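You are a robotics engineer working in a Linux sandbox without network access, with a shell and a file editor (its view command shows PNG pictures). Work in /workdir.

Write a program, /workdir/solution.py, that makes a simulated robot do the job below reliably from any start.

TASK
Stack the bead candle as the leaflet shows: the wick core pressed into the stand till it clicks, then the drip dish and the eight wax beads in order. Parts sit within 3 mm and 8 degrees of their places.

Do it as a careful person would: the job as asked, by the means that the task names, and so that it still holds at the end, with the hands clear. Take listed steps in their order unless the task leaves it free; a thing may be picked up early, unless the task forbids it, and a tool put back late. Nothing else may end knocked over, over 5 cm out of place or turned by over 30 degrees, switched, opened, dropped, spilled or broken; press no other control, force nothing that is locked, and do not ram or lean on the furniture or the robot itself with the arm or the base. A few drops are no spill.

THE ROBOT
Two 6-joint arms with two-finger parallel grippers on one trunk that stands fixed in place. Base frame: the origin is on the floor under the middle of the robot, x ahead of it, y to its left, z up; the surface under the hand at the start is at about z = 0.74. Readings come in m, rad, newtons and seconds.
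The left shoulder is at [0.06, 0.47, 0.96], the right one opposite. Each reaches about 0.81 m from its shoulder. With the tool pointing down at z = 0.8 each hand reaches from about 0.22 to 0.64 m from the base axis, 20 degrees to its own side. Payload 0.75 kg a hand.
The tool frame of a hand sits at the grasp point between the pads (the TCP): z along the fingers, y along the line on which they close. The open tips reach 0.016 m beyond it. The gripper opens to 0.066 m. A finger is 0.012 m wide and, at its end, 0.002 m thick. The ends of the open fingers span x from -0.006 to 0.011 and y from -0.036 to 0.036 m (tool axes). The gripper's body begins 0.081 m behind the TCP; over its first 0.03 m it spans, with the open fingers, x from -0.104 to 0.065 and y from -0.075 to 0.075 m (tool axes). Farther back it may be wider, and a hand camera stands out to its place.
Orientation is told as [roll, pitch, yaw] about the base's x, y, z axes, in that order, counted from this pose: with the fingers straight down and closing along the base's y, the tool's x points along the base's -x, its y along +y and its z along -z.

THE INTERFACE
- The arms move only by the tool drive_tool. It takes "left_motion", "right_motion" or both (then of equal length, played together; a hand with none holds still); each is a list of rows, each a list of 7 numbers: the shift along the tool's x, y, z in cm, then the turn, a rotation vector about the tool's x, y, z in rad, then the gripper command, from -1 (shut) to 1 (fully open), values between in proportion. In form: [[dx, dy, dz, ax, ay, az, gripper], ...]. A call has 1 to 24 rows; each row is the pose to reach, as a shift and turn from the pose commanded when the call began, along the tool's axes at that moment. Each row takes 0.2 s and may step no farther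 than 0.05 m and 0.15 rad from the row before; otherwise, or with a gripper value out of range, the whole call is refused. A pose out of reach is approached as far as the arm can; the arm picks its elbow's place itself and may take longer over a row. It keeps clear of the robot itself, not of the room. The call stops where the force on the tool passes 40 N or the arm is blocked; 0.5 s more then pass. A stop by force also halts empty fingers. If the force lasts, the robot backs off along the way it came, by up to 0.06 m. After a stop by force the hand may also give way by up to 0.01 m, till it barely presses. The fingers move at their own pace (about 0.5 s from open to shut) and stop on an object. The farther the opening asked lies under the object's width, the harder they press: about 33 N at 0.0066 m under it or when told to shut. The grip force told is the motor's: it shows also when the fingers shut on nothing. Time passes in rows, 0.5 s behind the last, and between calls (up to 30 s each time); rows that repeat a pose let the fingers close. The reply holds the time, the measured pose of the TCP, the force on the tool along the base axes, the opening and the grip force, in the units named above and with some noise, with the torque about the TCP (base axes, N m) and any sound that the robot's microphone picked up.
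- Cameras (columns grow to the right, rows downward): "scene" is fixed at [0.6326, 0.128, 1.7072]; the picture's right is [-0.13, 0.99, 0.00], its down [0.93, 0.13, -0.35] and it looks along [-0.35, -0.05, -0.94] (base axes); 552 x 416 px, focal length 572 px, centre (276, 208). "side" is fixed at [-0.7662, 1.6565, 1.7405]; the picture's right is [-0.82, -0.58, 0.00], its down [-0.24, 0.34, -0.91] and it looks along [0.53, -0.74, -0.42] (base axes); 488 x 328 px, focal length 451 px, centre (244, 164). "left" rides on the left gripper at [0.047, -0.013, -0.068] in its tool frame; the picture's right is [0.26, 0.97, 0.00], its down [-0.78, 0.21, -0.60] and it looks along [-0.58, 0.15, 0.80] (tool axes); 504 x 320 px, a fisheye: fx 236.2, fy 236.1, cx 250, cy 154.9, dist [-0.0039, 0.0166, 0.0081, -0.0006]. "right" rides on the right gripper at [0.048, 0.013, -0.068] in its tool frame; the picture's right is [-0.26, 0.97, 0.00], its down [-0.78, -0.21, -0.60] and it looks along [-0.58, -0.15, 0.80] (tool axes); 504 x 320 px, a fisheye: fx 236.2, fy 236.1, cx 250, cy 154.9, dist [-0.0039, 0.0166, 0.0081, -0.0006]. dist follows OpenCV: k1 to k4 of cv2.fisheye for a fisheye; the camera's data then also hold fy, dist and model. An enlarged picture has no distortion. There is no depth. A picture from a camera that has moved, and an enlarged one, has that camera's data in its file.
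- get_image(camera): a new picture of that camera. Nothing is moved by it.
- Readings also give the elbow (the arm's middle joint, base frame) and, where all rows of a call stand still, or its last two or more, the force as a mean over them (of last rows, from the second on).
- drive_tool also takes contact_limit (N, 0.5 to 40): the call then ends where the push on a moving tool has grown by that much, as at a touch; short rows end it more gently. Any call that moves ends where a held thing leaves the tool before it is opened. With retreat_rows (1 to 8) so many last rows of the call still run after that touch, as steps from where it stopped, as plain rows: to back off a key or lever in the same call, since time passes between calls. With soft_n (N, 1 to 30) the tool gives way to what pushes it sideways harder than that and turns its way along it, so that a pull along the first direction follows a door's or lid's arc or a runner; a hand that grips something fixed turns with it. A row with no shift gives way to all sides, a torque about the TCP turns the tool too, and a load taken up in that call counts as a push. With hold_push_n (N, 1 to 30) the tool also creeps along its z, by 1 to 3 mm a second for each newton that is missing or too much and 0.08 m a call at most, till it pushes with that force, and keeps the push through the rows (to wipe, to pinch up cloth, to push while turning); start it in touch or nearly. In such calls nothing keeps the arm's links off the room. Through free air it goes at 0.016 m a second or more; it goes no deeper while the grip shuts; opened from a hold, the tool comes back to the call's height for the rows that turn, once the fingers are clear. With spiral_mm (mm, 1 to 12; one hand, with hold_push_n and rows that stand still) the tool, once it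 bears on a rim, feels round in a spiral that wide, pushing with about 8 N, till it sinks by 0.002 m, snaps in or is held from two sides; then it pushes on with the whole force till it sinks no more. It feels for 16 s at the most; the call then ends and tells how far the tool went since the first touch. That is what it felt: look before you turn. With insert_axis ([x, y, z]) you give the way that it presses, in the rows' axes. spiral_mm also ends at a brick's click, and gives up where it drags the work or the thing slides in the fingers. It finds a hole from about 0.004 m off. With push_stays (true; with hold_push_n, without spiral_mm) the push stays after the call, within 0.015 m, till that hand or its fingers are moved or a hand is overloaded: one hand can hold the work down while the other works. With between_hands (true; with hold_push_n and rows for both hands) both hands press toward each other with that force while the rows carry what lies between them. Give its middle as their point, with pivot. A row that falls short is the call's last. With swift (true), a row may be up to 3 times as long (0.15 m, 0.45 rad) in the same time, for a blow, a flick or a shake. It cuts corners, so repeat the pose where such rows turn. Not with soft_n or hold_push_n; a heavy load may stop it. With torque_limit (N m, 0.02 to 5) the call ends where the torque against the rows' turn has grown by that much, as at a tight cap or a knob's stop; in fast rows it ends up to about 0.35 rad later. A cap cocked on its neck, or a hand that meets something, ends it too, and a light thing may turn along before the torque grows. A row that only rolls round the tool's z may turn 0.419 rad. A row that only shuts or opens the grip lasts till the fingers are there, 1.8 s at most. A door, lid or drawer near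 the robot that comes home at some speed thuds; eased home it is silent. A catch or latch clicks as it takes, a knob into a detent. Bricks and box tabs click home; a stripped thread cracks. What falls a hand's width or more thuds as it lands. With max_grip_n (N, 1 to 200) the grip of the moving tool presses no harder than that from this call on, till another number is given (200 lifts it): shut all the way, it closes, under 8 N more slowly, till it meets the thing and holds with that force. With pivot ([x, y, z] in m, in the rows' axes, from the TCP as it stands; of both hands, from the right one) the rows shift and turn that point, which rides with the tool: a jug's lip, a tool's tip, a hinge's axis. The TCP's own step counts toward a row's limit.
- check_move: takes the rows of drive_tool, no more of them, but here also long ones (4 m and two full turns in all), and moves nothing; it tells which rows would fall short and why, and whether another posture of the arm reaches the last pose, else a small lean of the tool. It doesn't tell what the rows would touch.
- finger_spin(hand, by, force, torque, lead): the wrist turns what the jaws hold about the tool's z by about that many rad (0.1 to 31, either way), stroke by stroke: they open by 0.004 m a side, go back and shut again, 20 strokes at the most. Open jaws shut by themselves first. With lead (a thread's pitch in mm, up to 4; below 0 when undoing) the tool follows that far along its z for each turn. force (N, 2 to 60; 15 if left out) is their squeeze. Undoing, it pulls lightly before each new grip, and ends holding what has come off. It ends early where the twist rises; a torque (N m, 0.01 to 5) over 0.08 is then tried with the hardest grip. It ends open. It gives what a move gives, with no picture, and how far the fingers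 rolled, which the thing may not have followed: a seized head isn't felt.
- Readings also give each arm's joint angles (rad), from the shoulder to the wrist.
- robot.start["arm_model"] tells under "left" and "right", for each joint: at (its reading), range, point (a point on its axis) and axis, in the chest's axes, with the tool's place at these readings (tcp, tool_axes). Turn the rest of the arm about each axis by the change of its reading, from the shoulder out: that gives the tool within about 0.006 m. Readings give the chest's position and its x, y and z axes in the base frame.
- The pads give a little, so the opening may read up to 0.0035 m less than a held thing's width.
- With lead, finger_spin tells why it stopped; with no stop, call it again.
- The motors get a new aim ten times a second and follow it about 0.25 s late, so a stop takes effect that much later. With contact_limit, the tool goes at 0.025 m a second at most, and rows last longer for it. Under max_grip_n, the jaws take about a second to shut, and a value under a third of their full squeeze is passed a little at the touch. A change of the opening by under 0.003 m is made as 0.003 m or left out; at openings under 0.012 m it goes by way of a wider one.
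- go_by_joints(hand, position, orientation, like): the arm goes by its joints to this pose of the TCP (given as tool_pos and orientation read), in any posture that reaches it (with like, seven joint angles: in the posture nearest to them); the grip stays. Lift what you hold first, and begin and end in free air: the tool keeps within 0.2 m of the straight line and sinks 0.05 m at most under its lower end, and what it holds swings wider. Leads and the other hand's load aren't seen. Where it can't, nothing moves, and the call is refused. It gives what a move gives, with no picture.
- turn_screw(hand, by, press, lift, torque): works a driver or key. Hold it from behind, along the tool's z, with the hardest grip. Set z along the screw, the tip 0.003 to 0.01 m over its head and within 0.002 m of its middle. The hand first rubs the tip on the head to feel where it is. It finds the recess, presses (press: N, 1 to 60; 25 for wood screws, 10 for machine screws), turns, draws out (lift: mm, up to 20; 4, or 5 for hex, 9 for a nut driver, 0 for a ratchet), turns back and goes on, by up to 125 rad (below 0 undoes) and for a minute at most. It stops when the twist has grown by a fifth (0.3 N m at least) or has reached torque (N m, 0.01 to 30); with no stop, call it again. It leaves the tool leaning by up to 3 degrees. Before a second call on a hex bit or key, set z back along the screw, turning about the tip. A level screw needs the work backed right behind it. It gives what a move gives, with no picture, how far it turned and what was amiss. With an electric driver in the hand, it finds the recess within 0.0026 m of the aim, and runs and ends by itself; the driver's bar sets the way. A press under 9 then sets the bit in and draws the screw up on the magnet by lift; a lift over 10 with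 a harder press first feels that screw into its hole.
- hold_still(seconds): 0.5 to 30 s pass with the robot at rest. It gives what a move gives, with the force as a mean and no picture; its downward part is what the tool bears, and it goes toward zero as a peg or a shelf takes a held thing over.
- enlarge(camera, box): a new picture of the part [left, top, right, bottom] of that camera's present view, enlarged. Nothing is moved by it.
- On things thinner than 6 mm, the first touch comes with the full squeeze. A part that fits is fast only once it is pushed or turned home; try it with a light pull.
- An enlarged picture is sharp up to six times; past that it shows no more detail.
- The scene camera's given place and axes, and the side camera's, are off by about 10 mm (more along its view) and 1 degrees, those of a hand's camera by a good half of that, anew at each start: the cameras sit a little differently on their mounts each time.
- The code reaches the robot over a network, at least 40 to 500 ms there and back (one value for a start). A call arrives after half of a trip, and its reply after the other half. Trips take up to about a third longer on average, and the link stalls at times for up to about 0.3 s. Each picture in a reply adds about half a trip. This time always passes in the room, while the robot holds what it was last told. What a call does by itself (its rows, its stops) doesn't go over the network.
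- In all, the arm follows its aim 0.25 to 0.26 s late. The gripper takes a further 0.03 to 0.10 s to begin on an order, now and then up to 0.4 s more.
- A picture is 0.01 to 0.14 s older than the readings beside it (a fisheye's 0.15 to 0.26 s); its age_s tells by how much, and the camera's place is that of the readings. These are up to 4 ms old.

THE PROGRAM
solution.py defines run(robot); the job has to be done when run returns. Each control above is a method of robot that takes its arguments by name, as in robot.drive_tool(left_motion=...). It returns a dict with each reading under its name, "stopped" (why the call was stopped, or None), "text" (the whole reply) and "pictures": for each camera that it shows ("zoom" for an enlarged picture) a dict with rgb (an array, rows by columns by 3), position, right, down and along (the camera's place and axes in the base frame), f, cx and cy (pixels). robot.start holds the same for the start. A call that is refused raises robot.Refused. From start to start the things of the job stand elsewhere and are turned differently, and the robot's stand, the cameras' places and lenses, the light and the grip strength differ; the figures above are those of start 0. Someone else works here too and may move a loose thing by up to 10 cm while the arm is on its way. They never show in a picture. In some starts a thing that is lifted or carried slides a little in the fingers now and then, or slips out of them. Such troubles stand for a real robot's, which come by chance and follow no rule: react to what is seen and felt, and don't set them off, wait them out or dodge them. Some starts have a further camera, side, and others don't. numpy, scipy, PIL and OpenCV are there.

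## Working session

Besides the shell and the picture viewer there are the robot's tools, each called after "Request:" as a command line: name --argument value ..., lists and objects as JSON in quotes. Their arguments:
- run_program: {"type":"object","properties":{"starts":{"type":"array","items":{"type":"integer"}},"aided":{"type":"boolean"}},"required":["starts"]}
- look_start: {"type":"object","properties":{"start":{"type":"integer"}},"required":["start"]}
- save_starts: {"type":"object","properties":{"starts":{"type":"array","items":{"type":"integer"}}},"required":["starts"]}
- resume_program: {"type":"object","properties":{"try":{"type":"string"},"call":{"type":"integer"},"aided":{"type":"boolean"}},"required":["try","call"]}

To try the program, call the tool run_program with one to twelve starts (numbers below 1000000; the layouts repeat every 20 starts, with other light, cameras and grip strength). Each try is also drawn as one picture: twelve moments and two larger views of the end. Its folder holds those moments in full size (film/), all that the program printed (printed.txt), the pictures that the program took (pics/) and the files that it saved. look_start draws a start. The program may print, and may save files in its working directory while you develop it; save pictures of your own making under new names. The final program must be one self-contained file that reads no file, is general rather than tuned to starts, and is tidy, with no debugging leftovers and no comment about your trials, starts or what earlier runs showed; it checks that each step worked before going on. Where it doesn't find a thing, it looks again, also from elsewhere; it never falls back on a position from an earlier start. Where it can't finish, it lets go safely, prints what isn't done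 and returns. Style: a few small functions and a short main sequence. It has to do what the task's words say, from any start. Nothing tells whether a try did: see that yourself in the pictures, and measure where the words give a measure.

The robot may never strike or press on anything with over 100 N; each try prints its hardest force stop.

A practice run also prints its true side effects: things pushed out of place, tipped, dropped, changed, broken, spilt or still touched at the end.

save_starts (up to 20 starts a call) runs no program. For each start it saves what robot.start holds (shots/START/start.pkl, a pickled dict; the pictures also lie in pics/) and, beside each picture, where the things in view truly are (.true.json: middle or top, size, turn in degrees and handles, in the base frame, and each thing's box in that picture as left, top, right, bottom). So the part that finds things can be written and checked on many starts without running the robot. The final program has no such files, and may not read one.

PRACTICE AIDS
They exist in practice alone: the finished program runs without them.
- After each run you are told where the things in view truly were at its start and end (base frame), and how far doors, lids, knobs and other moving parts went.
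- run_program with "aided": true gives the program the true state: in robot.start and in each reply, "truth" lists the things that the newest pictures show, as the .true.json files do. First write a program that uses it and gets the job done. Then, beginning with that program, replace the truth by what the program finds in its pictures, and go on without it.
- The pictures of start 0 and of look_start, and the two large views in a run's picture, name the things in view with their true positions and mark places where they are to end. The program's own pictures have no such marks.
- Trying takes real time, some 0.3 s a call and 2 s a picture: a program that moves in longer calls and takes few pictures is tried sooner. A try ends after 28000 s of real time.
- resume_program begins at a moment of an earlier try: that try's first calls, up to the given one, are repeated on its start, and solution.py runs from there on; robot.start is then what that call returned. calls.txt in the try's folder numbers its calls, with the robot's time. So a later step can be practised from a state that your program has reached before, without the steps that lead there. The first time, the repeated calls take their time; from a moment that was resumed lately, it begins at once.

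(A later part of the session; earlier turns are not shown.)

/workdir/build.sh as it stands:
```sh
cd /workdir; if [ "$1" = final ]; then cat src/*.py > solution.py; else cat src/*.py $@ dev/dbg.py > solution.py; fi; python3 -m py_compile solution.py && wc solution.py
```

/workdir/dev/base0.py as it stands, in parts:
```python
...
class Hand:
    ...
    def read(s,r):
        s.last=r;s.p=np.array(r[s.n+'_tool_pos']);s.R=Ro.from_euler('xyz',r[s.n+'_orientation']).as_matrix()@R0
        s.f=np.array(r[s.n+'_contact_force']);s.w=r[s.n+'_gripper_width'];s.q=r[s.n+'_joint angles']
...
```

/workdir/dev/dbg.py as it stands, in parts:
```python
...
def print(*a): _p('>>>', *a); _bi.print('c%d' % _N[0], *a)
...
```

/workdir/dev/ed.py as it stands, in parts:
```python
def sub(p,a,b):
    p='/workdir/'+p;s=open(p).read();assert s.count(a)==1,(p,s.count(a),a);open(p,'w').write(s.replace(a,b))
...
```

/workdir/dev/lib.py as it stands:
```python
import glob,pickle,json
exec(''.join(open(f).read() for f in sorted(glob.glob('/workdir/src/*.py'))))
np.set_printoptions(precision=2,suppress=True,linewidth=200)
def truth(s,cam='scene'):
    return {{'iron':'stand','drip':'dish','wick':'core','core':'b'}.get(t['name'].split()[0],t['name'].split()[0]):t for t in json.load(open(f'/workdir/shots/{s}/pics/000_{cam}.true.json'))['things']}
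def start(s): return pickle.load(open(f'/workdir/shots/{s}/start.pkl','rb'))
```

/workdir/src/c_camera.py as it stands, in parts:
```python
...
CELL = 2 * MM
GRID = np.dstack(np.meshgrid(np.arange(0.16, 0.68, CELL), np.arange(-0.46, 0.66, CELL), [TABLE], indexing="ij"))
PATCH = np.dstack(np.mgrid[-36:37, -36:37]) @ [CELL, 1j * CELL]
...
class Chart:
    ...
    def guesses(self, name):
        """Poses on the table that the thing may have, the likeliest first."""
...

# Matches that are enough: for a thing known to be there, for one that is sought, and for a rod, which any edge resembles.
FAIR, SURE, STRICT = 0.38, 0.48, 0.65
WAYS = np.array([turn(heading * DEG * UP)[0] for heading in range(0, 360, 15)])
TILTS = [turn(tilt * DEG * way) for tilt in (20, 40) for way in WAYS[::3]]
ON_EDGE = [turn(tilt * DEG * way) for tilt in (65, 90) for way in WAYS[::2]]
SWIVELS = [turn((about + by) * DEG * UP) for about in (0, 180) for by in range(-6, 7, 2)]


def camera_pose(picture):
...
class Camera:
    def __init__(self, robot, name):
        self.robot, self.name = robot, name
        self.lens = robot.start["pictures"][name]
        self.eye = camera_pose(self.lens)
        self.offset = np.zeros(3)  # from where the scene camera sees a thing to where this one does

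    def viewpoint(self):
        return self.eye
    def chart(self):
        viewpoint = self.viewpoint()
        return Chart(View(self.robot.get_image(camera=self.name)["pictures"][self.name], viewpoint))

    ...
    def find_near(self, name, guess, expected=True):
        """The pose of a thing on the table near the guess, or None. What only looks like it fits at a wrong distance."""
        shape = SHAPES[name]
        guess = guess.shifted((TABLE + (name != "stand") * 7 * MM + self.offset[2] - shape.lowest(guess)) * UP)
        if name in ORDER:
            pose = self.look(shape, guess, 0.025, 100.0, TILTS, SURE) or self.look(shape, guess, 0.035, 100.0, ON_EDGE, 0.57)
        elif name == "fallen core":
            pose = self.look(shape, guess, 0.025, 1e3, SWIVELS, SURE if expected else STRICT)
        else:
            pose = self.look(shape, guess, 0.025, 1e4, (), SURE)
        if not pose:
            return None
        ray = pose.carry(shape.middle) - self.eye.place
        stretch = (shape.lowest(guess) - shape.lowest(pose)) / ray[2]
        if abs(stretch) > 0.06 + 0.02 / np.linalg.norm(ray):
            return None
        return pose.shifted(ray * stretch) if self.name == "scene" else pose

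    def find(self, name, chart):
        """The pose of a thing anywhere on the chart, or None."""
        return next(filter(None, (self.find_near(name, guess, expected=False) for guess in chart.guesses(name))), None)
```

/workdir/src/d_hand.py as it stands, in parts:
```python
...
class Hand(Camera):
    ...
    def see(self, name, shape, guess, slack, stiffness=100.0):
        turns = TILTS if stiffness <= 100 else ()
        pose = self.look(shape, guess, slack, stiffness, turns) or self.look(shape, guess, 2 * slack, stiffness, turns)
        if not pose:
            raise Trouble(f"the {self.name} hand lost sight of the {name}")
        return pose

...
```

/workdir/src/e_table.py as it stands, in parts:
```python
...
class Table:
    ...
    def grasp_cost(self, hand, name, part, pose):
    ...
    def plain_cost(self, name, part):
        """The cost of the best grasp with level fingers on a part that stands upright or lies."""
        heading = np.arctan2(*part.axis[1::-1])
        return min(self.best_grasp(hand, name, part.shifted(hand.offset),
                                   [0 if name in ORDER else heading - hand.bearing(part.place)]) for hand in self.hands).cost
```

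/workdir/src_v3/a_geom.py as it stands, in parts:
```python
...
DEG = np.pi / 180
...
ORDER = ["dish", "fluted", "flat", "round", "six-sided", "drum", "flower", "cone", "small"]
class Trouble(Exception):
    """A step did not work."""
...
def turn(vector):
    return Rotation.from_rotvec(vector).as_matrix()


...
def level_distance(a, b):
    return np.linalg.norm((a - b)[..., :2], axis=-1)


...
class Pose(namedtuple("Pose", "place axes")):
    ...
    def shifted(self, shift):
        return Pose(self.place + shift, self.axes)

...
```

```bash
cd /workdir && cat src/e_table.py src/f_job.py
```

```text
# ---------------------------------------------------------------- the table, and how to take things off it

SOCKET, POST = 16 * MM, 34 * MM  # heights in the stand: of the seated core's foot, and of the post
DECK = (0.168, 0.875)  # front and top of the plate that the arms stand on
# Leans of the fingers against a part's axis, and what they cost. Past the first four, it has to be taken anew.
BEAD_LEANS = {30: 0.0, 22: 0.3, 38: 0.3, 45: 1.0, 10: 0.0, -5: 0.5, -20: 1.0, 58: 0.5, 70: 1.0}
CORE_LEANS = {47: 0.0, 40: 0.3, 58: 0.5, 67: 1.0, 90: 1.0, -90: 1.0}
# Boxes round the hand in mm, from the fingertips: camera, rail, bracket and wrist.
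BOXES = [((30, -32, -100), (62, 32, -75)), ((-28, -78, -125), (28, 78, -97)),
         ((-120, -25, -150), (-30, 25, -100)), ((-45, -45, -250), (45, 45, -125))]
BODY = np.vstack([np.stack(np.meshgrid(*np.linspace(low, high, 7).T), -1).reshape(-1, 3) for low, high in BOXES]) * MM
FOREARM = np.array(list(product([40], (-25, 0, 25), range(-200, 1, 20)))) * MM  # its underside, from the wrist

Grasp = namedtuple("Grasp", "cost lean spin")


def seat_height(name):
    """The height of a part's foot over that of the core, in the finished candle. The first bead lies in the dish."""
    below = ORDER[:ORDER.index(name)]
    return POST - SOCKET + sum(2.7 * MM if other == "dish" else SHAPES[other].height for other in below)


def opening_for(name):
    return min(2 * SHAPES[name].radius + 0.022, WIDE)


def in_hand(name, lean):
    """The pose of a part in the hand's frame, when the fingers lean by that much against its axis."""
    height = max(SHAPES[name].widest_at, 7 * MM) if name in ORDER else 38 * MM
    return Pose(height * UP, attitude(0, lean * DEG)).along(4 * MM).inverse()


def lean_of(held):
    return np.arctan2(*-held.axis[::2]) / DEG


def grasp_poses(hand, name, part, lean, spins):
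    tilt = swing(UP, part.axis) if angle_between(UP, part.axis) > 6 * DEG else np.eye(3)
    upright = hand.aim(part.place, in_hand(name, lean))
    return [upright.turned(tilt @ turn(spin * UP), part.place) for spin in spins]


class Table:
    """What the scene camera shows of the things on the table."""

    def __init__(self, robot):
        self.scene = Camera(robot, "scene")
        self.hands = [Hand(robot, "left"), Hand(robot, "right")]
        self.undone = ["core", *ORDER]

    def survey(self):
        for hand in self.hands:
            hand.park()
        self.chart = self.scene.chart()
        self.places = {name: guess.place for name in ORDER if name in self.undone for guess in self.chart.guesses(name)[:1]}
        self.stand = self.locate("stand")[1].at_height(TABLE).place

    def locate(self, *names):
        """The name and pose of the first of these things that is found. The hands seek what the scene camera misses."""
        for name in names:
            if pose := self.scene.find(name, self.chart):
                return name, pose
        for hand, across, name in product(self.hands, (0.0, 0.45, 0.9), names):
            pose = hand.overlook(name, Pose(np.array([0.42, across * hand.shoulder[1], TABLE]), np.eye(3)))
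            hand.park()
            if pose:
                return name, pose.shifted(-hand.offset)
        raise Trouble(f"the {names[0]} is nowhere to be seen")

    def shows_on_core(self, name):
        """Whether the scene picture has the part's colour where its top is to be."""
        shape, angles = SHAPES[name], np.arange(0, 360, 15) * DEG
        top = self.stand + (SOCKET + seat_height(name) + shape.height) * UP
        points = top + 0.65 * shape.radius * np.c_[np.cos(angles), np.sin(angles), 0 * angles]
        return sample(self.chart.likeness[name], self.chart.view.pixels(points)[None]).mean() > 0.3

    def seated_core(self, hand):
        return Pose(self.stand + hand.offset + SOCKET * UP, np.eye(3))

    def can_deliver(self, hand, name, held):
        """Whether the hand, holding the part like this, can put it in its place."""
        (least, most), height = ((17, 52), CORE_LENGTH + 0.05) if name in ORDER else ((30, 75), 0.03)
        polar = hand.polar_for(hand.aim(self.seated_core(hand).along(height).place, held))
        return least < lean_of(held) < most and hand.stretch(polar) < (0.992 if hand.held else 0.975)

    def crowding(self, hand, name, pose):
        """What it costs for the open hand at pose to come near other things, the boards or the robot's deck."""
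        fingers = [(x * wide, y * (opening_for(name) / 2 + out), z) for x in (-1, 1) for y in (-1, 1)
                   for wide, out, z in np.linspace((5, 2, 0), (20, 38, -80), 7) * MM]
        wrist = pose.carry(-TIPS)
        points = np.vstack([pose.carry(np.vstack([BODY, fingers])), Pose(wrist, hand.forearm(wrist)).carry(FOREARM)])
        heights = points[:, 2] - hand.offset[2] - TABLE
        columns = [(self.stand, 0.055, 0.012, 1), (self.stand, 0.015, POST, 1)]
        if name in ORDER:
            columns += [(self.stand, 0.03, SOCKET + seat_height(name), 5), (self.stand, 0.012, 0.172, 10)]
        columns += [(place, SHAPES[other].radius, SHAPES[other].height + 0.012, 1)
                    for other, place in self.places.items() if other != name]
        gaps = [(np.maximum(level_distance(points, place + hand.offset) - radius, heights - top), weight)
                for place, radius, top, weight in columns]
        gaps += [(heights[:len(BODY)] - 0.009, 1), ((points[:, ::2] - DECK).max(1), 3)]
        return sum(3 * weight * max(1 - gap.min() / 0.012, 0) ** 2 for gap, weight in gaps)

    def grasp_cost(self, hand, name, part, pose):
        polar, closing = hand.polar_for(pose), pose.axes[:, 1]
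        if hand.stretch(polar) > 0.985 or abs(polar.roll) > 2.75 or polar.radius < 0.12:
            return np.inf
        cost = hand.stretch(polar) ** 8 + 0.5 * abs(polar.roll) + (closing[2] / 0.18) ** 2
        if abs(polar.tilt) > 1.5 * DEG:
            twist, bend, roll = hand.wrist_angles(polar)
            if abs(twist) > 2.4 or abs(roll) > 2.75 or bend < 14 * DEG:
                return np.inf
            cost += 0.2 + (bend < 20 * DEG)
        if SHAPES[name].lobes == 6:
            cost += 1 + np.cos(6 * np.arctan2(*(closing @ part.axes)[1::-1]))
        return cost + self.crowding(hand, name, pose)

    def best_grasp(self, hand, name, part, spins=np.arange(-176, 180, 8) * DEG):
        grasps = []
        for lean, cost in (BEAD_LEANS if name in ORDER else CORE_LEANS).items():
            cost += 3 * (not self.can_deliver(hand, name, in_hand(name, lean))) + 0.5 * hand.tried.count((name, lean)) ** 2
            grasps += [Grasp(cost + self.grasp_cost(hand, name, part, pose), lean, spin)
                       for spin, pose in zip(spins, grasp_poses(hand, name, part, lean, spins))]
        return min(grasps)

    def roughness(self, name):
        """For each cell of the table, how much the picture changes within the part's reach. Other parts count too."""
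        tints = cv2.GaussianBlur(self.chart.lay(self.chart.tints, 0), (0, 0), 2) @ [1, 1, -1]
        rough = cv2.morphologyEx(tints, cv2.MORPH_GRADIENT, np.uint8(ring(0, SHAPES[name].radius + 0.018) > 0))
        for other, place in [("stand", self.stand), *self.places.items()]:
            rough += (other != name) * (level_distance(GRID, place) < SHAPES[name].radius + SHAPES[other].radius + 0.02)
        return rough

    def resting_pose(self, hand, name):
        """The pose in which the hand lays its part on a free place, from where either hand can take it well."""
        shape, rough, lean = SHAPES[name], self.roughness(name), lean_of(hand.held)
        lean, rolls = (np.clip(lean, -15, 50), [0]) if name in ORDER else (max(abs(lean) - 90, -25), np.arange(-2, 3) * 1.2)
        spots, plans = GRID[::8, ::8].reshape(-1, 3), [(30, None)]
        for spot, roll in product(spots[(abs(spots - self.stand) < [0.08, 0.45, 1]).all(1)], rolls):
            pose = Pose(spot, attitude(hand.bearing(spot) + roll, lean * DEG))
            pose = hand.in_plane(pose.shifted(-pose.axes @ hand.held.carry(shape.middle)), spot)
            pose = pose.shifted((TABLE - shape.lowest(pose @ hand.held)) * UP)
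            part = pose @ hand.held
            cells = (part.carry(np.outer(np.linspace(0, shape.height, 8), UP)) - GRID[0, 0]) / CELL
            roughness = sample(rough, cells[None, :, 1::-1]).max()
            if roughness < (0.2 if name in ORDER else 0.5):
                part = Pose(spot, np.eye(3)) if name in ORDER else lying(spot, np.arctan2(*part.axis[1::-1]))
                cost = self.grasp_cost(hand, name, part, pose.shifted(hand.offset))
                plans.append((10 * roughness + cost + 2 * self.plain_cost(name, part), pose.shifted(hand.offset)))
        return min(plans, key=lambda plan: plan[0])[1]

    def plain_cost(self, name, part):
        """The cost of the best grasp with level fingers on a part that stands upright or lies."""
        heading = np.arctan2(*part.axis[1::-1])
        return min(self.best_grasp(hand, name, part.shifted(hand.offset),
                                   [0 if name in ORDER else heading - hand.bearing(part.place)]) for hand in self.hands).cost


# ---------------------------------------------------------------- the steps of the job

def let_go(hand, opening=WIDE):
    """Open the fingers and draw them back."""
    hand.held = None
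    hand.grip(opening)
    hand.move(hand.pose.along(-0.05), pace=0.012)


def reach_round(table, hand, name, part):
    """Bring the open fingers round a part, by sight; gives its pose."""
    shape, hand.opening = SHAPES[name], opening_for(name)
    clear, stiffness = (shape.height, 100.0) if name in ORDER else (0.012, 1e4)

    def grasp():
        return Pose(grasp_poses(hand, name, part, lean, [spin])[0].place, planned.axes)

    for _ in range(3):
        cost, lean, spin = table.best_grasp(hand, name, part)
        if cost > 40:
            raise Trouble(f"the {hand.name} hand cannot get at the {name}")
        planned, = grasp_poses(hand, name, part, lean, [spin])
        hand.travel(planned.along(-8 * MM - shape.height / 4).shifted((clear + 0.018) * UP))
        before, part = part, hand.see(name, shape, part, 0.02, stiffness)
        if angle_between(before.axis, part.axis) < 8 * DEG and level_distance(before.place, part.place) < 0.02:
            break
    hand.tried.append((name, lean))
    hand.glide(grasp().shifted((clear + 4 * MM) * UP), stride=8 * MM, within=2 * MM)
    part = hand.see(name, shape, part, 8 * MM, stiffness)
    for allowed in (3.5 * MM, 9 * MM):
        hand.glide(grasp(), within=2 * MM)
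        part = hand.see(name, shape, part, 8 * MM, stiffness)
        if level_distance(grasp().place, hand.pose.place) < 4 * MM:
            if np.linalg.norm(grasp().place - hand.pose.place) < allowed:
                return part
            hand.grip(2 * shape.radius + 8 * MM)  # narrower fingers get further down
    raise Trouble(f"the fingers did not get round the {name}")


def pick(table, *names):
    """Pick up a part, which may go by several names, with the hand that suits it best; gives that hand."""
    likeliest, seen = table.locate(*names)
    hand = min(table.hands, key=lambda hand: table.best_grasp(hand, likeliest, seen.shifted(hand.offset)))
    for name in sorted(names, key=lambda name: name != likeliest):
        if part := hand.overlook(name, seen):
            break
    else:
        raise Trouble(f"the {likeliest} is not where it was")
    part = reach_round(table, hand, name, part)
    held = hand.pose.inverse() @ part
    hand.held, hand.taken_at = held.shifted([0, -held.place[1], 0]), hand.pose
    hand.grip(*((1.2 * SHAPES[name].radius, 20) if name in ORDER else (0, 200)))
    hand.glide(hand.pose.shifted(0.03 * UP), stride=0.012, within=0.01, steer=5 * MM)
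    hand.see_held(name)
    return hand


def set_down(table, hand, name):
    """Lay the held part on a free place, or else where it was taken."""
    pose = table.resting_pose(hand, name if name in ORDER else "fallen core") or hand.taken_at
    hand.travel(pose.shifted(0.04 * UP))
    hand.glide(pose.shifted(-0.01 * UP), within=0.01, steer=5 * MM)
    let_go(hand, opening_for(name))


def free_hand(table, hand, name):
    """After a trouble, set down what the hand still holds and open it."""
    with suppress(Trouble):
        hand.order(hand.robot.hold_still, seconds=1.5)
        if hand.is_holding():
            set_down(table, hand, name)
    with suppress(Trouble):
        if hand.held:
            let_go(hand)


def insert_core(table, hand):
    """Bring the core's foot over the stand's hole and push it in lightly; gives the stand's pose."""
    stand = table.seated_core(hand).along(-SOCKET)
    go = hand.move if angle_between((hand.pose @ hand.held).axis, UP) < 10 * DEG else hand.travel
    go(hand.aim(stand.place + 0.07 * UP + 0.06 * unit((hand.shoulder - stand.place) * [1, 1, 0])))
    stand = hand.see("stand", SHAPES["stand"], stand, 0.1, 1e5)
    for _ in range(10):
        if level_distance(hand.pose.carry(hand.held.place), stand.place) > 0.015:
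            hand.move(hand.aim(stand.place + (POST + 0.025) * UP))
        hand.glide(hand.aim(stand.place + (POST + 8 * MM) * UP))
        hand.see_held("core")
        stand = hand.look(STAND, stand, 0.012, 1e6) or hand.see("stand", SHAPES["stand"], stand, 0.11, 1e6)
        if level_distance(hand.pose.carry(hand.held.place), stand.place) < 2 * MM:
            with suppress(Trouble):
                hand.push(hand.aim(stand.place + POST * UP - 4 * MM * UP), 14)
            if hand.pose.carry(hand.held.place)[2] < stand.place[2] + POST - 8 * MM or not hand.is_holding():
                return stand
    raise Trouble("the core missed its hole")


def press_core(hand, stand):
    """Let the core drop into the hole and right itself, take it anew and press it home."""
    grasp = hand.aim(stand.place + SOCKET * UP, in_hand("core", lean_of(hand.held)))
    for _ in range(5):
        with suppress(Trouble):
            hand.grip(0.025)
            hand.glide(grasp)
            hand.grip(0)
            if hand.is_holding():
                hand.push(hand.pose, 32)
        if hand.clicked or not hand.is_holding():
            break
    let_go(hand)
    if not hand.clicked:
        raise Trouble("the core did not click")


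def seat_core(table, name):
    """One go at the core; True once it has clicked into the stand."""
    for hand in table.hands:
        if hand.clicked:
            return True
        if not hand.offset.any():
            hand.calibrate(Pose(table.stand, np.eye(3)))
            hand.park()
    hand = pick(table, "core", "fallen core")
    if table.can_deliver(hand, name, hand.held):
        press_core(hand, insert_core(table, hand))
        return True
    set_down(table, hand, name)
    return False


def thread(table, hand, name):
    """Lower the held part over the wick and down the core, as far as the palm leaves room; True if it is then seated."""
    shape, core = SHAPES[name], table.seated_core(hand)

    def over(height):
        return hand.aim(core.along(CORE_LENGTH).place + height * UP)

    eye = hand.held.inverse().carry(hand.mount.place)
    hover = eye[2] * shape.radius / (np.hypot(*eye[:2]) - shape.radius)  # any lower, and the part hides the wick
    hand.travel(over(max(0.05, hover + 0.012)))
    hand.see_held(name)
    core = hand.see("wick", CORE_TIP, core, 0.025, 1e6)
    for _ in range(4):
        hand.glide(over(hover + 6 * MM))
        if hand.pose.place[2] > over(hover).place[2]:
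            hand.see_held(name)
            core = hand.see("wick", CORE_TIP, core, 8 * MM, 1e6)
            if level_distance(over(0).place, hand.pose.place) < 1.8 * MM:
                break
    hand.offset = core.along(CORE_LENGTH).place - (CORE_LENGTH + SOCKET) * UP - table.stand
    if not hand.glide(over(-0.012), within=0.01):
        raise Trouble(f"the {name} missed the wick")
    depth = min(CORE_LENGTH - seat_height(name) - 3 * MM, 0.095 / abs(hand.held.axis[2]), 0.118)
    with suppress(Trouble):
        hand.glide(over(-depth), stride=0.012, within=0.01, steer=2 * MM)
    if hand.pose.place[2] > over(-0.016).place[2]:
        raise Trouble(f"the {name} caught on the core's tip")
    let_go(hand)
    seat = core.along(seat_height(name))
    part = hand.look(shape, seat, 0.012, 1e3)
    return part is not None and np.linalg.norm(part.place - seat.place) < 8 * MM


def stack(table, name):
    """One go at a part; True if it is on the core afterwards."""
    if table.shows_on_core(name):
        return True
    hand = pick(table, name)
    if table.can_deliver(hand, name, hand.held):
        return thread(table, hand, name)
    set_down(table, hand, name)
    return False


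def persist(table, step, name):
    """Survey the table and try the step, anew after each trouble; True once it is done."""
    for _ in range(8):
        try:
            table.survey()
            if step(table, name):
                return True
        except Trouble as trouble:
            print(f"Trouble: {trouble}")
            for hand in table.hands:
                if hand.held:
                    free_hand(table, hand, name)
    return False


def run(robot):
    table = Table(robot)
    for name in list(table.undone):
        if not persist(table, seat_core if name == "core" else stack, name):
            print("Not done: " + ", ".join(table.undone))
            break
        table.undone.remove(name)
    for hand in table.hands:
        hand.park()
```

```bash
cd /workdir && cp -r src src_v4 && cat dev/ed.py dev/dbg.py dev/drop.py dev/t5.py; ls runs runs/017* | head -60
```

```text
def sub(p,a,b):
    p='/workdir/'+p;s=open(p).read();assert s.count(a)==1,(p,s.count(a),a);open(p,'w').write(s.replace(a,b))
def block(p,a,b,new):
    p='/workdir/'+p;s=open(p).read();i=s.index(a);j=s.index(b,i+1) if b else len(s);open(p,'w').write(s[:i]+new+s[j:])


# ---- development logging
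import pickle as _pk, time as _tm, traceback as _tb, builtins as _bi
np.set_printoptions(precision=1, suppress=True, linewidth=200)
_LOG = []; _T = {}; _N = [0]; _CH = []; _OUT = open('trace.txt', 'w'); _t0 = _tm.time()
def _p(*a): _bi.print(*a, file=_OUT); _OUT.flush()
def print(*a): _p('>>>', *a); _bi.print('c%d' % _N[0], *a)
_fit = fit
def _name(shape):
    for k, v in list(SHAPES.items()) + list(globals().items()):
        if v is shape: return k
    return type(shape).__name__
def fit(view, shape, guesses, slack, stiffness=100.0):
    m, p = _fit(view, shape, guesses, slack, stiffness)
    c = shape.middle; n = _name(shape); t = _T.get('core' if 'core' in n.lower() else n)
    _p('  #%d c%d fit %s %.2f at' % (len(_LOG), _N[0], n, m), p.place * 1000, 'd', (p.carry(c) - guesses[0].carry(c)) * 1000, 'ax', p.axis[:2] / DEG,
       *(('| err', (p.along(shape.height / 2).place - t['centre']) * 1000, 'tilt', t['tilt']) if t else ()))
    _LOG.append(dict(name=n, jpg=cv2.imencode('.jpg', view.rgb, [1, 95])[1], f=view.f, c=view.centre + .5, cam=tuple(view.camera), guesses=[tuple(g) for g in guesses],
                     slack=slack, stiff=stiffness, m=m, pose=tuple(p), px=np.float32(view.outline(shape, p)[1]), truth=dict(_T), call=_N[0]))
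    return m, p
_ci = Chart.__init__
def _chart(s, view, *a):
    _ci(s, view, *a); _CH.append(dict(rgb=view.rgb, f=view.f, c=view.centre + .5, cam=tuple(view.camera), fish=view.fisheye, truth=dict(_T), call=_N[0]))
Chart.__init__ = _chart
_CUR = ['core']
def _rel():
    if 'stand' in _T and _CUR[0] in _T:
        s = np.array(_T['stand']['centre']); t = _T[_CUR[0]]
        return 'true stand %s/%d %s rel %s/%d' % (s[:2] * 1000, _T['stand']['tilt'], _CUR[0], (t['centre'] - s * [1, 1, 0]) * 1000, t['tilt'])
_send = Hand.send
def _sendlog(s, command, *a, **k):
    old = s.command; _send(s, command, *a, **k)
    if command is old and not k: return
    d = np.subtract(s.measured, s.command)
    _p('     c%d %s' % (_N[0], s.name[0]), s.pose.place * 1000, 'lag', d[:4] * [s.command[1], 1, 1, .216] * 1000, 'att', np.array(s.command[3:]) / DEG, 'q', s.reading('joint angles')[4:] / DEG,
       'F', s.reading('contact_force'), 'w %.1f' % (s.reading('gripper_width') * 1000), _rel() if s.held else '')
Hand.send = _sendlog
_gl = Hand.glide
def _glide(s, goal, *a, **k):
    r = _gl(s, goal, *a, **k); _p('   glide', r, 'off', (s.pose.place - goal.place) * 1000); return r
Hand.glide = _glide
_sh = Hand.see_held
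def _see_held(s, *a, **k):
    _sh(s, *a, **k); t = s.held.inverse(); h = unit(t.axis * [1, 1, 0])
    _p('   held: tips ahead %.1f up %.1f lean %.1f side %.1f' % (t.place @ h * 1000, t.place[2] * 1000, np.arctan2(-s.held.axis[0], -s.held.axis[2]) / DEG, s.held.axis[1] / DEG))
Hand.see_held = _see_held
def _wrap(owner, n, show=False):
    f = getattr(owner, n) if owner else globals()[n]
    def g(*a, **k):
        w = [x for x in a if isinstance(x, str)]
        if n in ('stack', 'seat_core'): _CUR[0] = w[0]
        if n == 'best_grasp' and len(a) > 4: return f(*a, **k)
        _p('== %s' % n, *w, *[x.name for x in a if isinstance(x, Hand)], 'c%d t%.0f' % (_N[0], _tm.time() - _t0))
        r = f(*a, **k)
        if show: _p('   ->', r if not isinstance(r, np.ndarray) else r * 1000)
        if n == 'calibrate': _p('   errors', a[0].errors / DEG, 'offset', a[0].offset * 1000)
        return r
    setattr(owner, n, g) if owner else globals().__setitem__(n, g)
for _n in ('stack', 'seat_core', 'pick', 'thread', 'set_down', 'take', 'let_go', 'insert_core', 'press_core'):
    if _n in globals(): _wrap(None, _n)
_wrap(Table, 'best_grasp', True); _wrap(Table, 'resting_pose'); _wrap(Hand, 'push'); _wrap(Hand, 'calibrate'); _wrap(Table, 'shows_on_core', True); _wrap(Hand, 'overlook'); _wrap(Table, 'survey')
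class _Spy:
    def __init__(s, r): s._r = r; s.start = r.start; s.Refused = r.Refused; s._see(r.start)
    def _see(s, r):
        for t in r.get('truth', []):
            k = t['name'].split()[0]; _T[{'iron': 'stand', 'drip': 'dish', 'wick': 'core', 'core': 'board'}.get(k, k)] = t
    def __getattr__(s, n):
        def call(**kw):
            _N[0] += 1
            hooked = '_hook' in globals() and _hook(n, kw)
            r = getattr(s._r, n)(**kw); s._see(r)
            ex = [l for l in r['text'].split('\n') if not l.startswith(('left_', 'right_', 'chest', 'clock', 'stops so far')) and 'joints allow' not in l]
            if ex and n not in ('enlarge', 'get_image'): _p('   !c%d' % _N[0], n, ex)
            if hooked:
                k, g = hooked
                s._r.drive_tool(**{k: [[0] * 6 + [min(1, g + .7)]] * 4}); r = s._r.drive_tool(**{k: [[0] * 6 + [g]] * 3}); _N[0] += 2
                r = dict(r, stopped='test drop')
            return r
        return call
_run = run
def run(robot):
    try: _run(_Spy(robot))
    except RuntimeError as e: print(e)
    except Exception: print(_tb.format_exc()[-700:])
    print('end, %.0f s' % (_tm.time() - _t0))
    _pk.dump(_LOG, open('log.pkl', 'wb')); _pk.dump(_CH, open('charts.pkl', 'wb')); _OUT.close()


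import inspect as _in, random as _rd, os as _os
_rd.seed(_os.urandom(8))
_DROP = {n: 1 for n in ['core'] + ORDER}
_HOLE = [_rd.random() < .5]
def _hook(n, kw):
    key = 'left_motion' if 'left_motion' in kw else 'right_motion'; rows = kw.get(key)
    fs = [f.function for f in _in.stack(0)]
    if n == 'drive_tool' and _HOLE[0] and 'push' in fs and _T['core']['centre'][2] < .846:
        _HOLE[0] = False; Hand._abort = True
        return key, rows[-1][6]
    if n == 'drive_tool' and _DROP.get(_CUR[0]) and len(rows) > 3 and ('thread' in fs or 'insert_core' in fs) and not {'glide', 'let_go', 'push'} & set(fs):
        if 'rise' in fs and _rd.random() < .5: return
        _DROP[_CUR[0]] -= 1
        del rows[_rd.randrange(1, len(rows) + 1):]
        return key, rows[-1][6]
_pc = press_core
def press_core(hand, stand):
    if getattr(Hand, '_abort', 0):
        Hand._abort = False; raise Trouble('test: core left in the hole')
    return _pc(hand, stand)
import sys,time;sys.path[:0]=['dev','.']
from lib import *
def alltruth(s):
    t={}
    for c in ('left','right','side','scene'):
        try:
            for x in json.load(open(f'/workdir/shots/{s}/pics/000_{c}.true.json'))['things']:
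                n=x['name'];t[n if 'board' in n or 'leaflet' in n else {'iron':'stand','drip':'dish','wick':'core'}.get(n.split()[0],n.split()[0])]=x
        except FileNotFoundError: pass
    return t
def truepose(t,n):
    c=np.array(t[n]['centre']);best=(9,0)
    for b in ('bead board','core board'):
        R=turn(t[b]['yaw']*DEG*UP);l=(c-t[b]['centre'])@R;d=abs(l[:2])-np.array(t[b]['size'][:2])/2;k=d.argmax()
        if abs(d[k])<best[0]:best=(abs(d[k]),R[:,k]*np.sign(l[k]))
    ax=turn(np.cross(UP,best[1])*t[n]['tilt']*DEG)@turn(t[n]['yaw']*DEG*UP)
    return Pose(c,ax).along(-SHAPES[n].height/2)
if __name__=='__main__':
  for s in map(int,sys.argv[1:]) if sys.argv[1:] else range(20):
    class R: start=start(s)
    T=Table(R);t=alltruth(s);T.stand=np.r_[t['stand']['centre'][:2],TABLE]
    for i,n in enumerate(ORDER):
        if n not in t: print(s,n,'missing');continue
        T.places={m:np.r_[t[m]['centre'][:2],TABLE] for m in ORDER[i:] if m in t}
        p=truepose(t,n);t0=time.time();g=[(T.best_grasp(h,n,p),h.name,h) for h in T.hands];b,hn,h=min(g,key=lambda e:e[0])
        if b.cost>1.5:
            pose=grasp_poses(h,n,p,b.lean,[b.spin])[0];pol=h.polar_for(pose)
            print(s,n,hn[0],'tilt',t[n]['tilt'],'dir %.0f cost %.1f crowd %.1f lean %d spin %.0f'%(np.arctan2(*p.axis[1::-1])/DEG,b.cost,T.crowding(h,n,pose),b.lean,b.spin/DEG),'att',np.round(np.array(pol[3:])/DEG),'thr',T.can_deliver(h,n,in_hand(n,b.lean)))
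runs:
011_start11
011_start14
011_start17
011_start18
011_start2
011_start5
013_start11
013_start14
013_start24
013_start27
014_start14
014_start17
014_start19
014_start40
014_start41
014_start43
014_start44
014_start46
014_start47
014_start48
014_start49
014_start50
015_start11
015_start24
015_start27
015_start61
015_start62
015_start65
015_start66
015_start72
016_start17
016_start62
016_start66
016_start72
016_start73
016_start75
017_start17
017_start72
017_start73
017_start75
017_start76
017_start78

runs/017_start17:
calls.txt
charts.pkl
film
film.png
log.pkl
pics
printed.txt
solution.py
trace.txt

runs/017_start72:
calls.txt
charts.pkl
film
film.png
```

```bash
cd /workdir && df -h . | tail -1 && cat > /tmp/e.py <<'EOF'
import sys; sys.path.insert(0,'/workdir/dev')
from ed import *
sub('src/c_camera.py','np.arange(-0.46, 0.66, CELL)','np.arange(-0.6, 0.66, CELL)')
sub('src/c_camera.py','''# Matches that are enough: for a thing known to be there, for one that is sought, and for a rod, which any edge resembles.
FAIR, SURE, STRICT = 0.38, 0.48, 0.65
''','''# Matches that are enough: for a thing known to be there, one that is sought, a bead on edge, and a rod of unknown place.
FAIR, SURE, WARY, STRICT = 0.38, 0.48, 0.57, 0.65
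''')
sub('src/c_camera.py','ON_EDGE, 0.57)','ON_EDGE, WARY)')
sub('src/c_camera.py','''for by in range(-6, 7, 2)]
''','''for by in range(-6, 7, 2)]
SWAYS = [turn(np.multiply(by, DEG)) for by in product((-6, 0, 6), (-6, 0, 6), (-6, -3, 0, 3, 6))]
''')
sub('src/c_camera.py','''    def find(self, name, chart):
        """The pose of a thing anywhere on the chart, or None."""
        return next(filter(None, (self.find_near(name, guess, expected=False) for guess in chart.guesses(name))), None)
''','''    def find(self, name, chart):
        """The pose of a thing anywhere on the chart, or None."""
        for guess in chart.guesses(name):
            pose = self.find_near(name, guess, expected=False)
            if pose and not any(name == other and level_distance(pose.place, place) < 0.02 for other, place in self.mistaken):
                return pose
        return None
''')
sub('src/c_camera.py','''to where this one does
''','''to where this one does
        self.mistaken = []  # names and places of sightings that a closer look did not bear out
''')
sub('src/d_hand.py','turns = TILTS if stiffness <= 100 else ()','turns = TILTS if name in ORDER else SWAYS if name == "fallen core" else ()')
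sub('src/f_job.py','(shape.height, 100.0) if name in ORDER else (0.012, 1e4)','(shape.height, 100.0) if name in ORDER else (0.012, 1e4 if name == "core" else 1e3)')
sub('src/f_job.py','''    else:
        raise Trouble(f"the {likeliest} is not where it was")''','''    else:
        table.scene.mistaken.append((likeliest, seen.place))
        raise Trouble(f"the {likeliest} is not where it was")''')
sub('src/e_table.py','''        raise Trouble(f"the {names[0]} is nowhere''','''        self.scene.mistaken.clear()
        raise Trouble(f"the {names[0]} is nowhere''')
EOF
python3 /tmp/e.py; grep -n "see(" src/*.py; grep -n "resting_pose" -A3 runs/01[4-7]*/trace.txt | grep -v "^--" | head -0; for r in runs/01[4-7]*; do python3 - "$r" <<'EOF'
import sys,re
L=open(sys.argv[1]+'/trace.txt').read().split('\n')
for i,l in enumerate(L):
    if l.startswith('== set_down'):
        for j in range(i,min(i+80,len(L))):
            if L[j].startswith('== let_go'):
                k=max(k for k in range(i,j) if L[k].startswith('     c'))
                m=re.search(r'true stand.*',L[k]); print(sys.argv[1][5:],l[12:],m and m.group(0)); break
EOF
done
```

```text
/dev/vda        252G  4.2G   77G   6% /
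src/d_hand.py:264:            stand = self.see("stand", STAND, stand, 0.03, 1e3)
src/d_hand.py:270:    def see(self, name, shape, guess, slack, stiffness=100.0):
src/d_hand.py:282:        pose = self.see(name, shape, self.pose @ self.held, 0.01, stiffness)
src/f_job.py:24:        before, part = part, hand.see(name, shape, part, 0.02, stiffness)
src/f_job.py:29:    part = hand.see(name, shape, part, 8 * MM, stiffness)
src/f_job.py:32:        part = hand.see(name, shape, part, 8 * MM, stiffness)
src/f_job.py:83:    stand = hand.see("stand", SHAPES["stand"], stand, 0.1, 1e5)
src/f_job.py:89:        stand = hand.look(STAND, stand, 0.012, 1e6) or hand.see("stand", SHAPES["stand"], stand, 0.11, 1e6)
src/f_job.py:142:    core = hand.see("wick", CORE_TIP, core, 0.025, 1e6)
src/f_job.py:147:            core = hand.see("wick", CORE_TIP, core, 8 * MM, 1e6)
014_start14 flower left c549 t760 true stand [391. 139.]/0 flower rel [-87. 235. 956.]/23
014_start41 round right c345 t525 true stand [495. 105.]/0 round rel [ -65. -183.  760.]/3
015_start61 fallen core right c141 t232 true stand [495. 105.]/0 core rel [ -68. -454.  745.]/90
015_start62 fallen core right c157 t272 true stand [461.  34.]/0 core rel [ -80. -440.  745.]/90
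016_start62 cone right c955 t1699 true stand [461.  34.]/0 cone rel [ -62. -437.  750.]/2
016_start62 small left c1067 t1864 true stand [461.  34.]/0 small rel [ 10. 221. 756.]/6
016_start62 small left c1146 t1955 true stand [461.  34.]/0 small rel [-54. 288. 757.]/5
017_start17 core right c108 t98 true stand [422. 115.]/0 core rel [ -48. -431.  745.]/90
017_start17 six-sided left c662 t629 true stand [422. 115.]/0 six-sided rel [-10. 412. 748.]/1
017_start72 core right c65 t60 true stand [339.   6.]/0 core rel [ -53. -448.  748.]/88
017_start73 core right c66 t61 true stand [464.  66.]/0 core rel [-125. -461.  749.]/87
017_start75 core right c77 t70 true stand [488.  94.]/0 core rel [ -96. -464.  749.]/86
017_start75 small left c1090 t1146 true stand [488.  94.]/0 small rel [  -1. -237.  757.]/9
017_start78 core right c70 t59 true stand [445.  85.]/0 core rel [-117. -430.  765.]/88
017_start78 core right c162 t188 true stand [443.  82.]/0 core rel [  50. -380.  745.]/90
017_start78 drum right c814 t836 true stand [443.  82.]/0 drum rel [ -30. -279.  758.]/1
017_start78 small left c1162 t1185 true stand [443.  82.]/0 small rel [ -14. -264.  789.]/18
017_start78 small left c1168 t1211 true stand [443.  82.]/0 small rel [ -14. -264.  789.]/18
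```

```bash
cd /workdir && cat > /tmp/e.py <<'EOF'
import sys; sys.path.insert(0,'/workdir/dev')
from ed import *
sub('src/e_table.py','''                cost = self.grasp_cost(hand, name, part, pose.shifted(hand.offset))
                plans.append((10 * roughness + cost + 2 * self.plain_cost(name, part), pose.shifted(hand.offset)))
''','''                pose = pose.shifted(hand.offset)
                cost = 10 * roughness + (level_distance(spot, self.stand) / 0.33) ** 4
                plans.append((cost + self.grasp_cost(hand, name, part, pose) + 2 * self.plain_cost(name, part), pose))
''')
EOF
python3 /tmp/e.py; sh build.sh dev/drop.py
```

```text
 1210  7370 60055 solution.py
```

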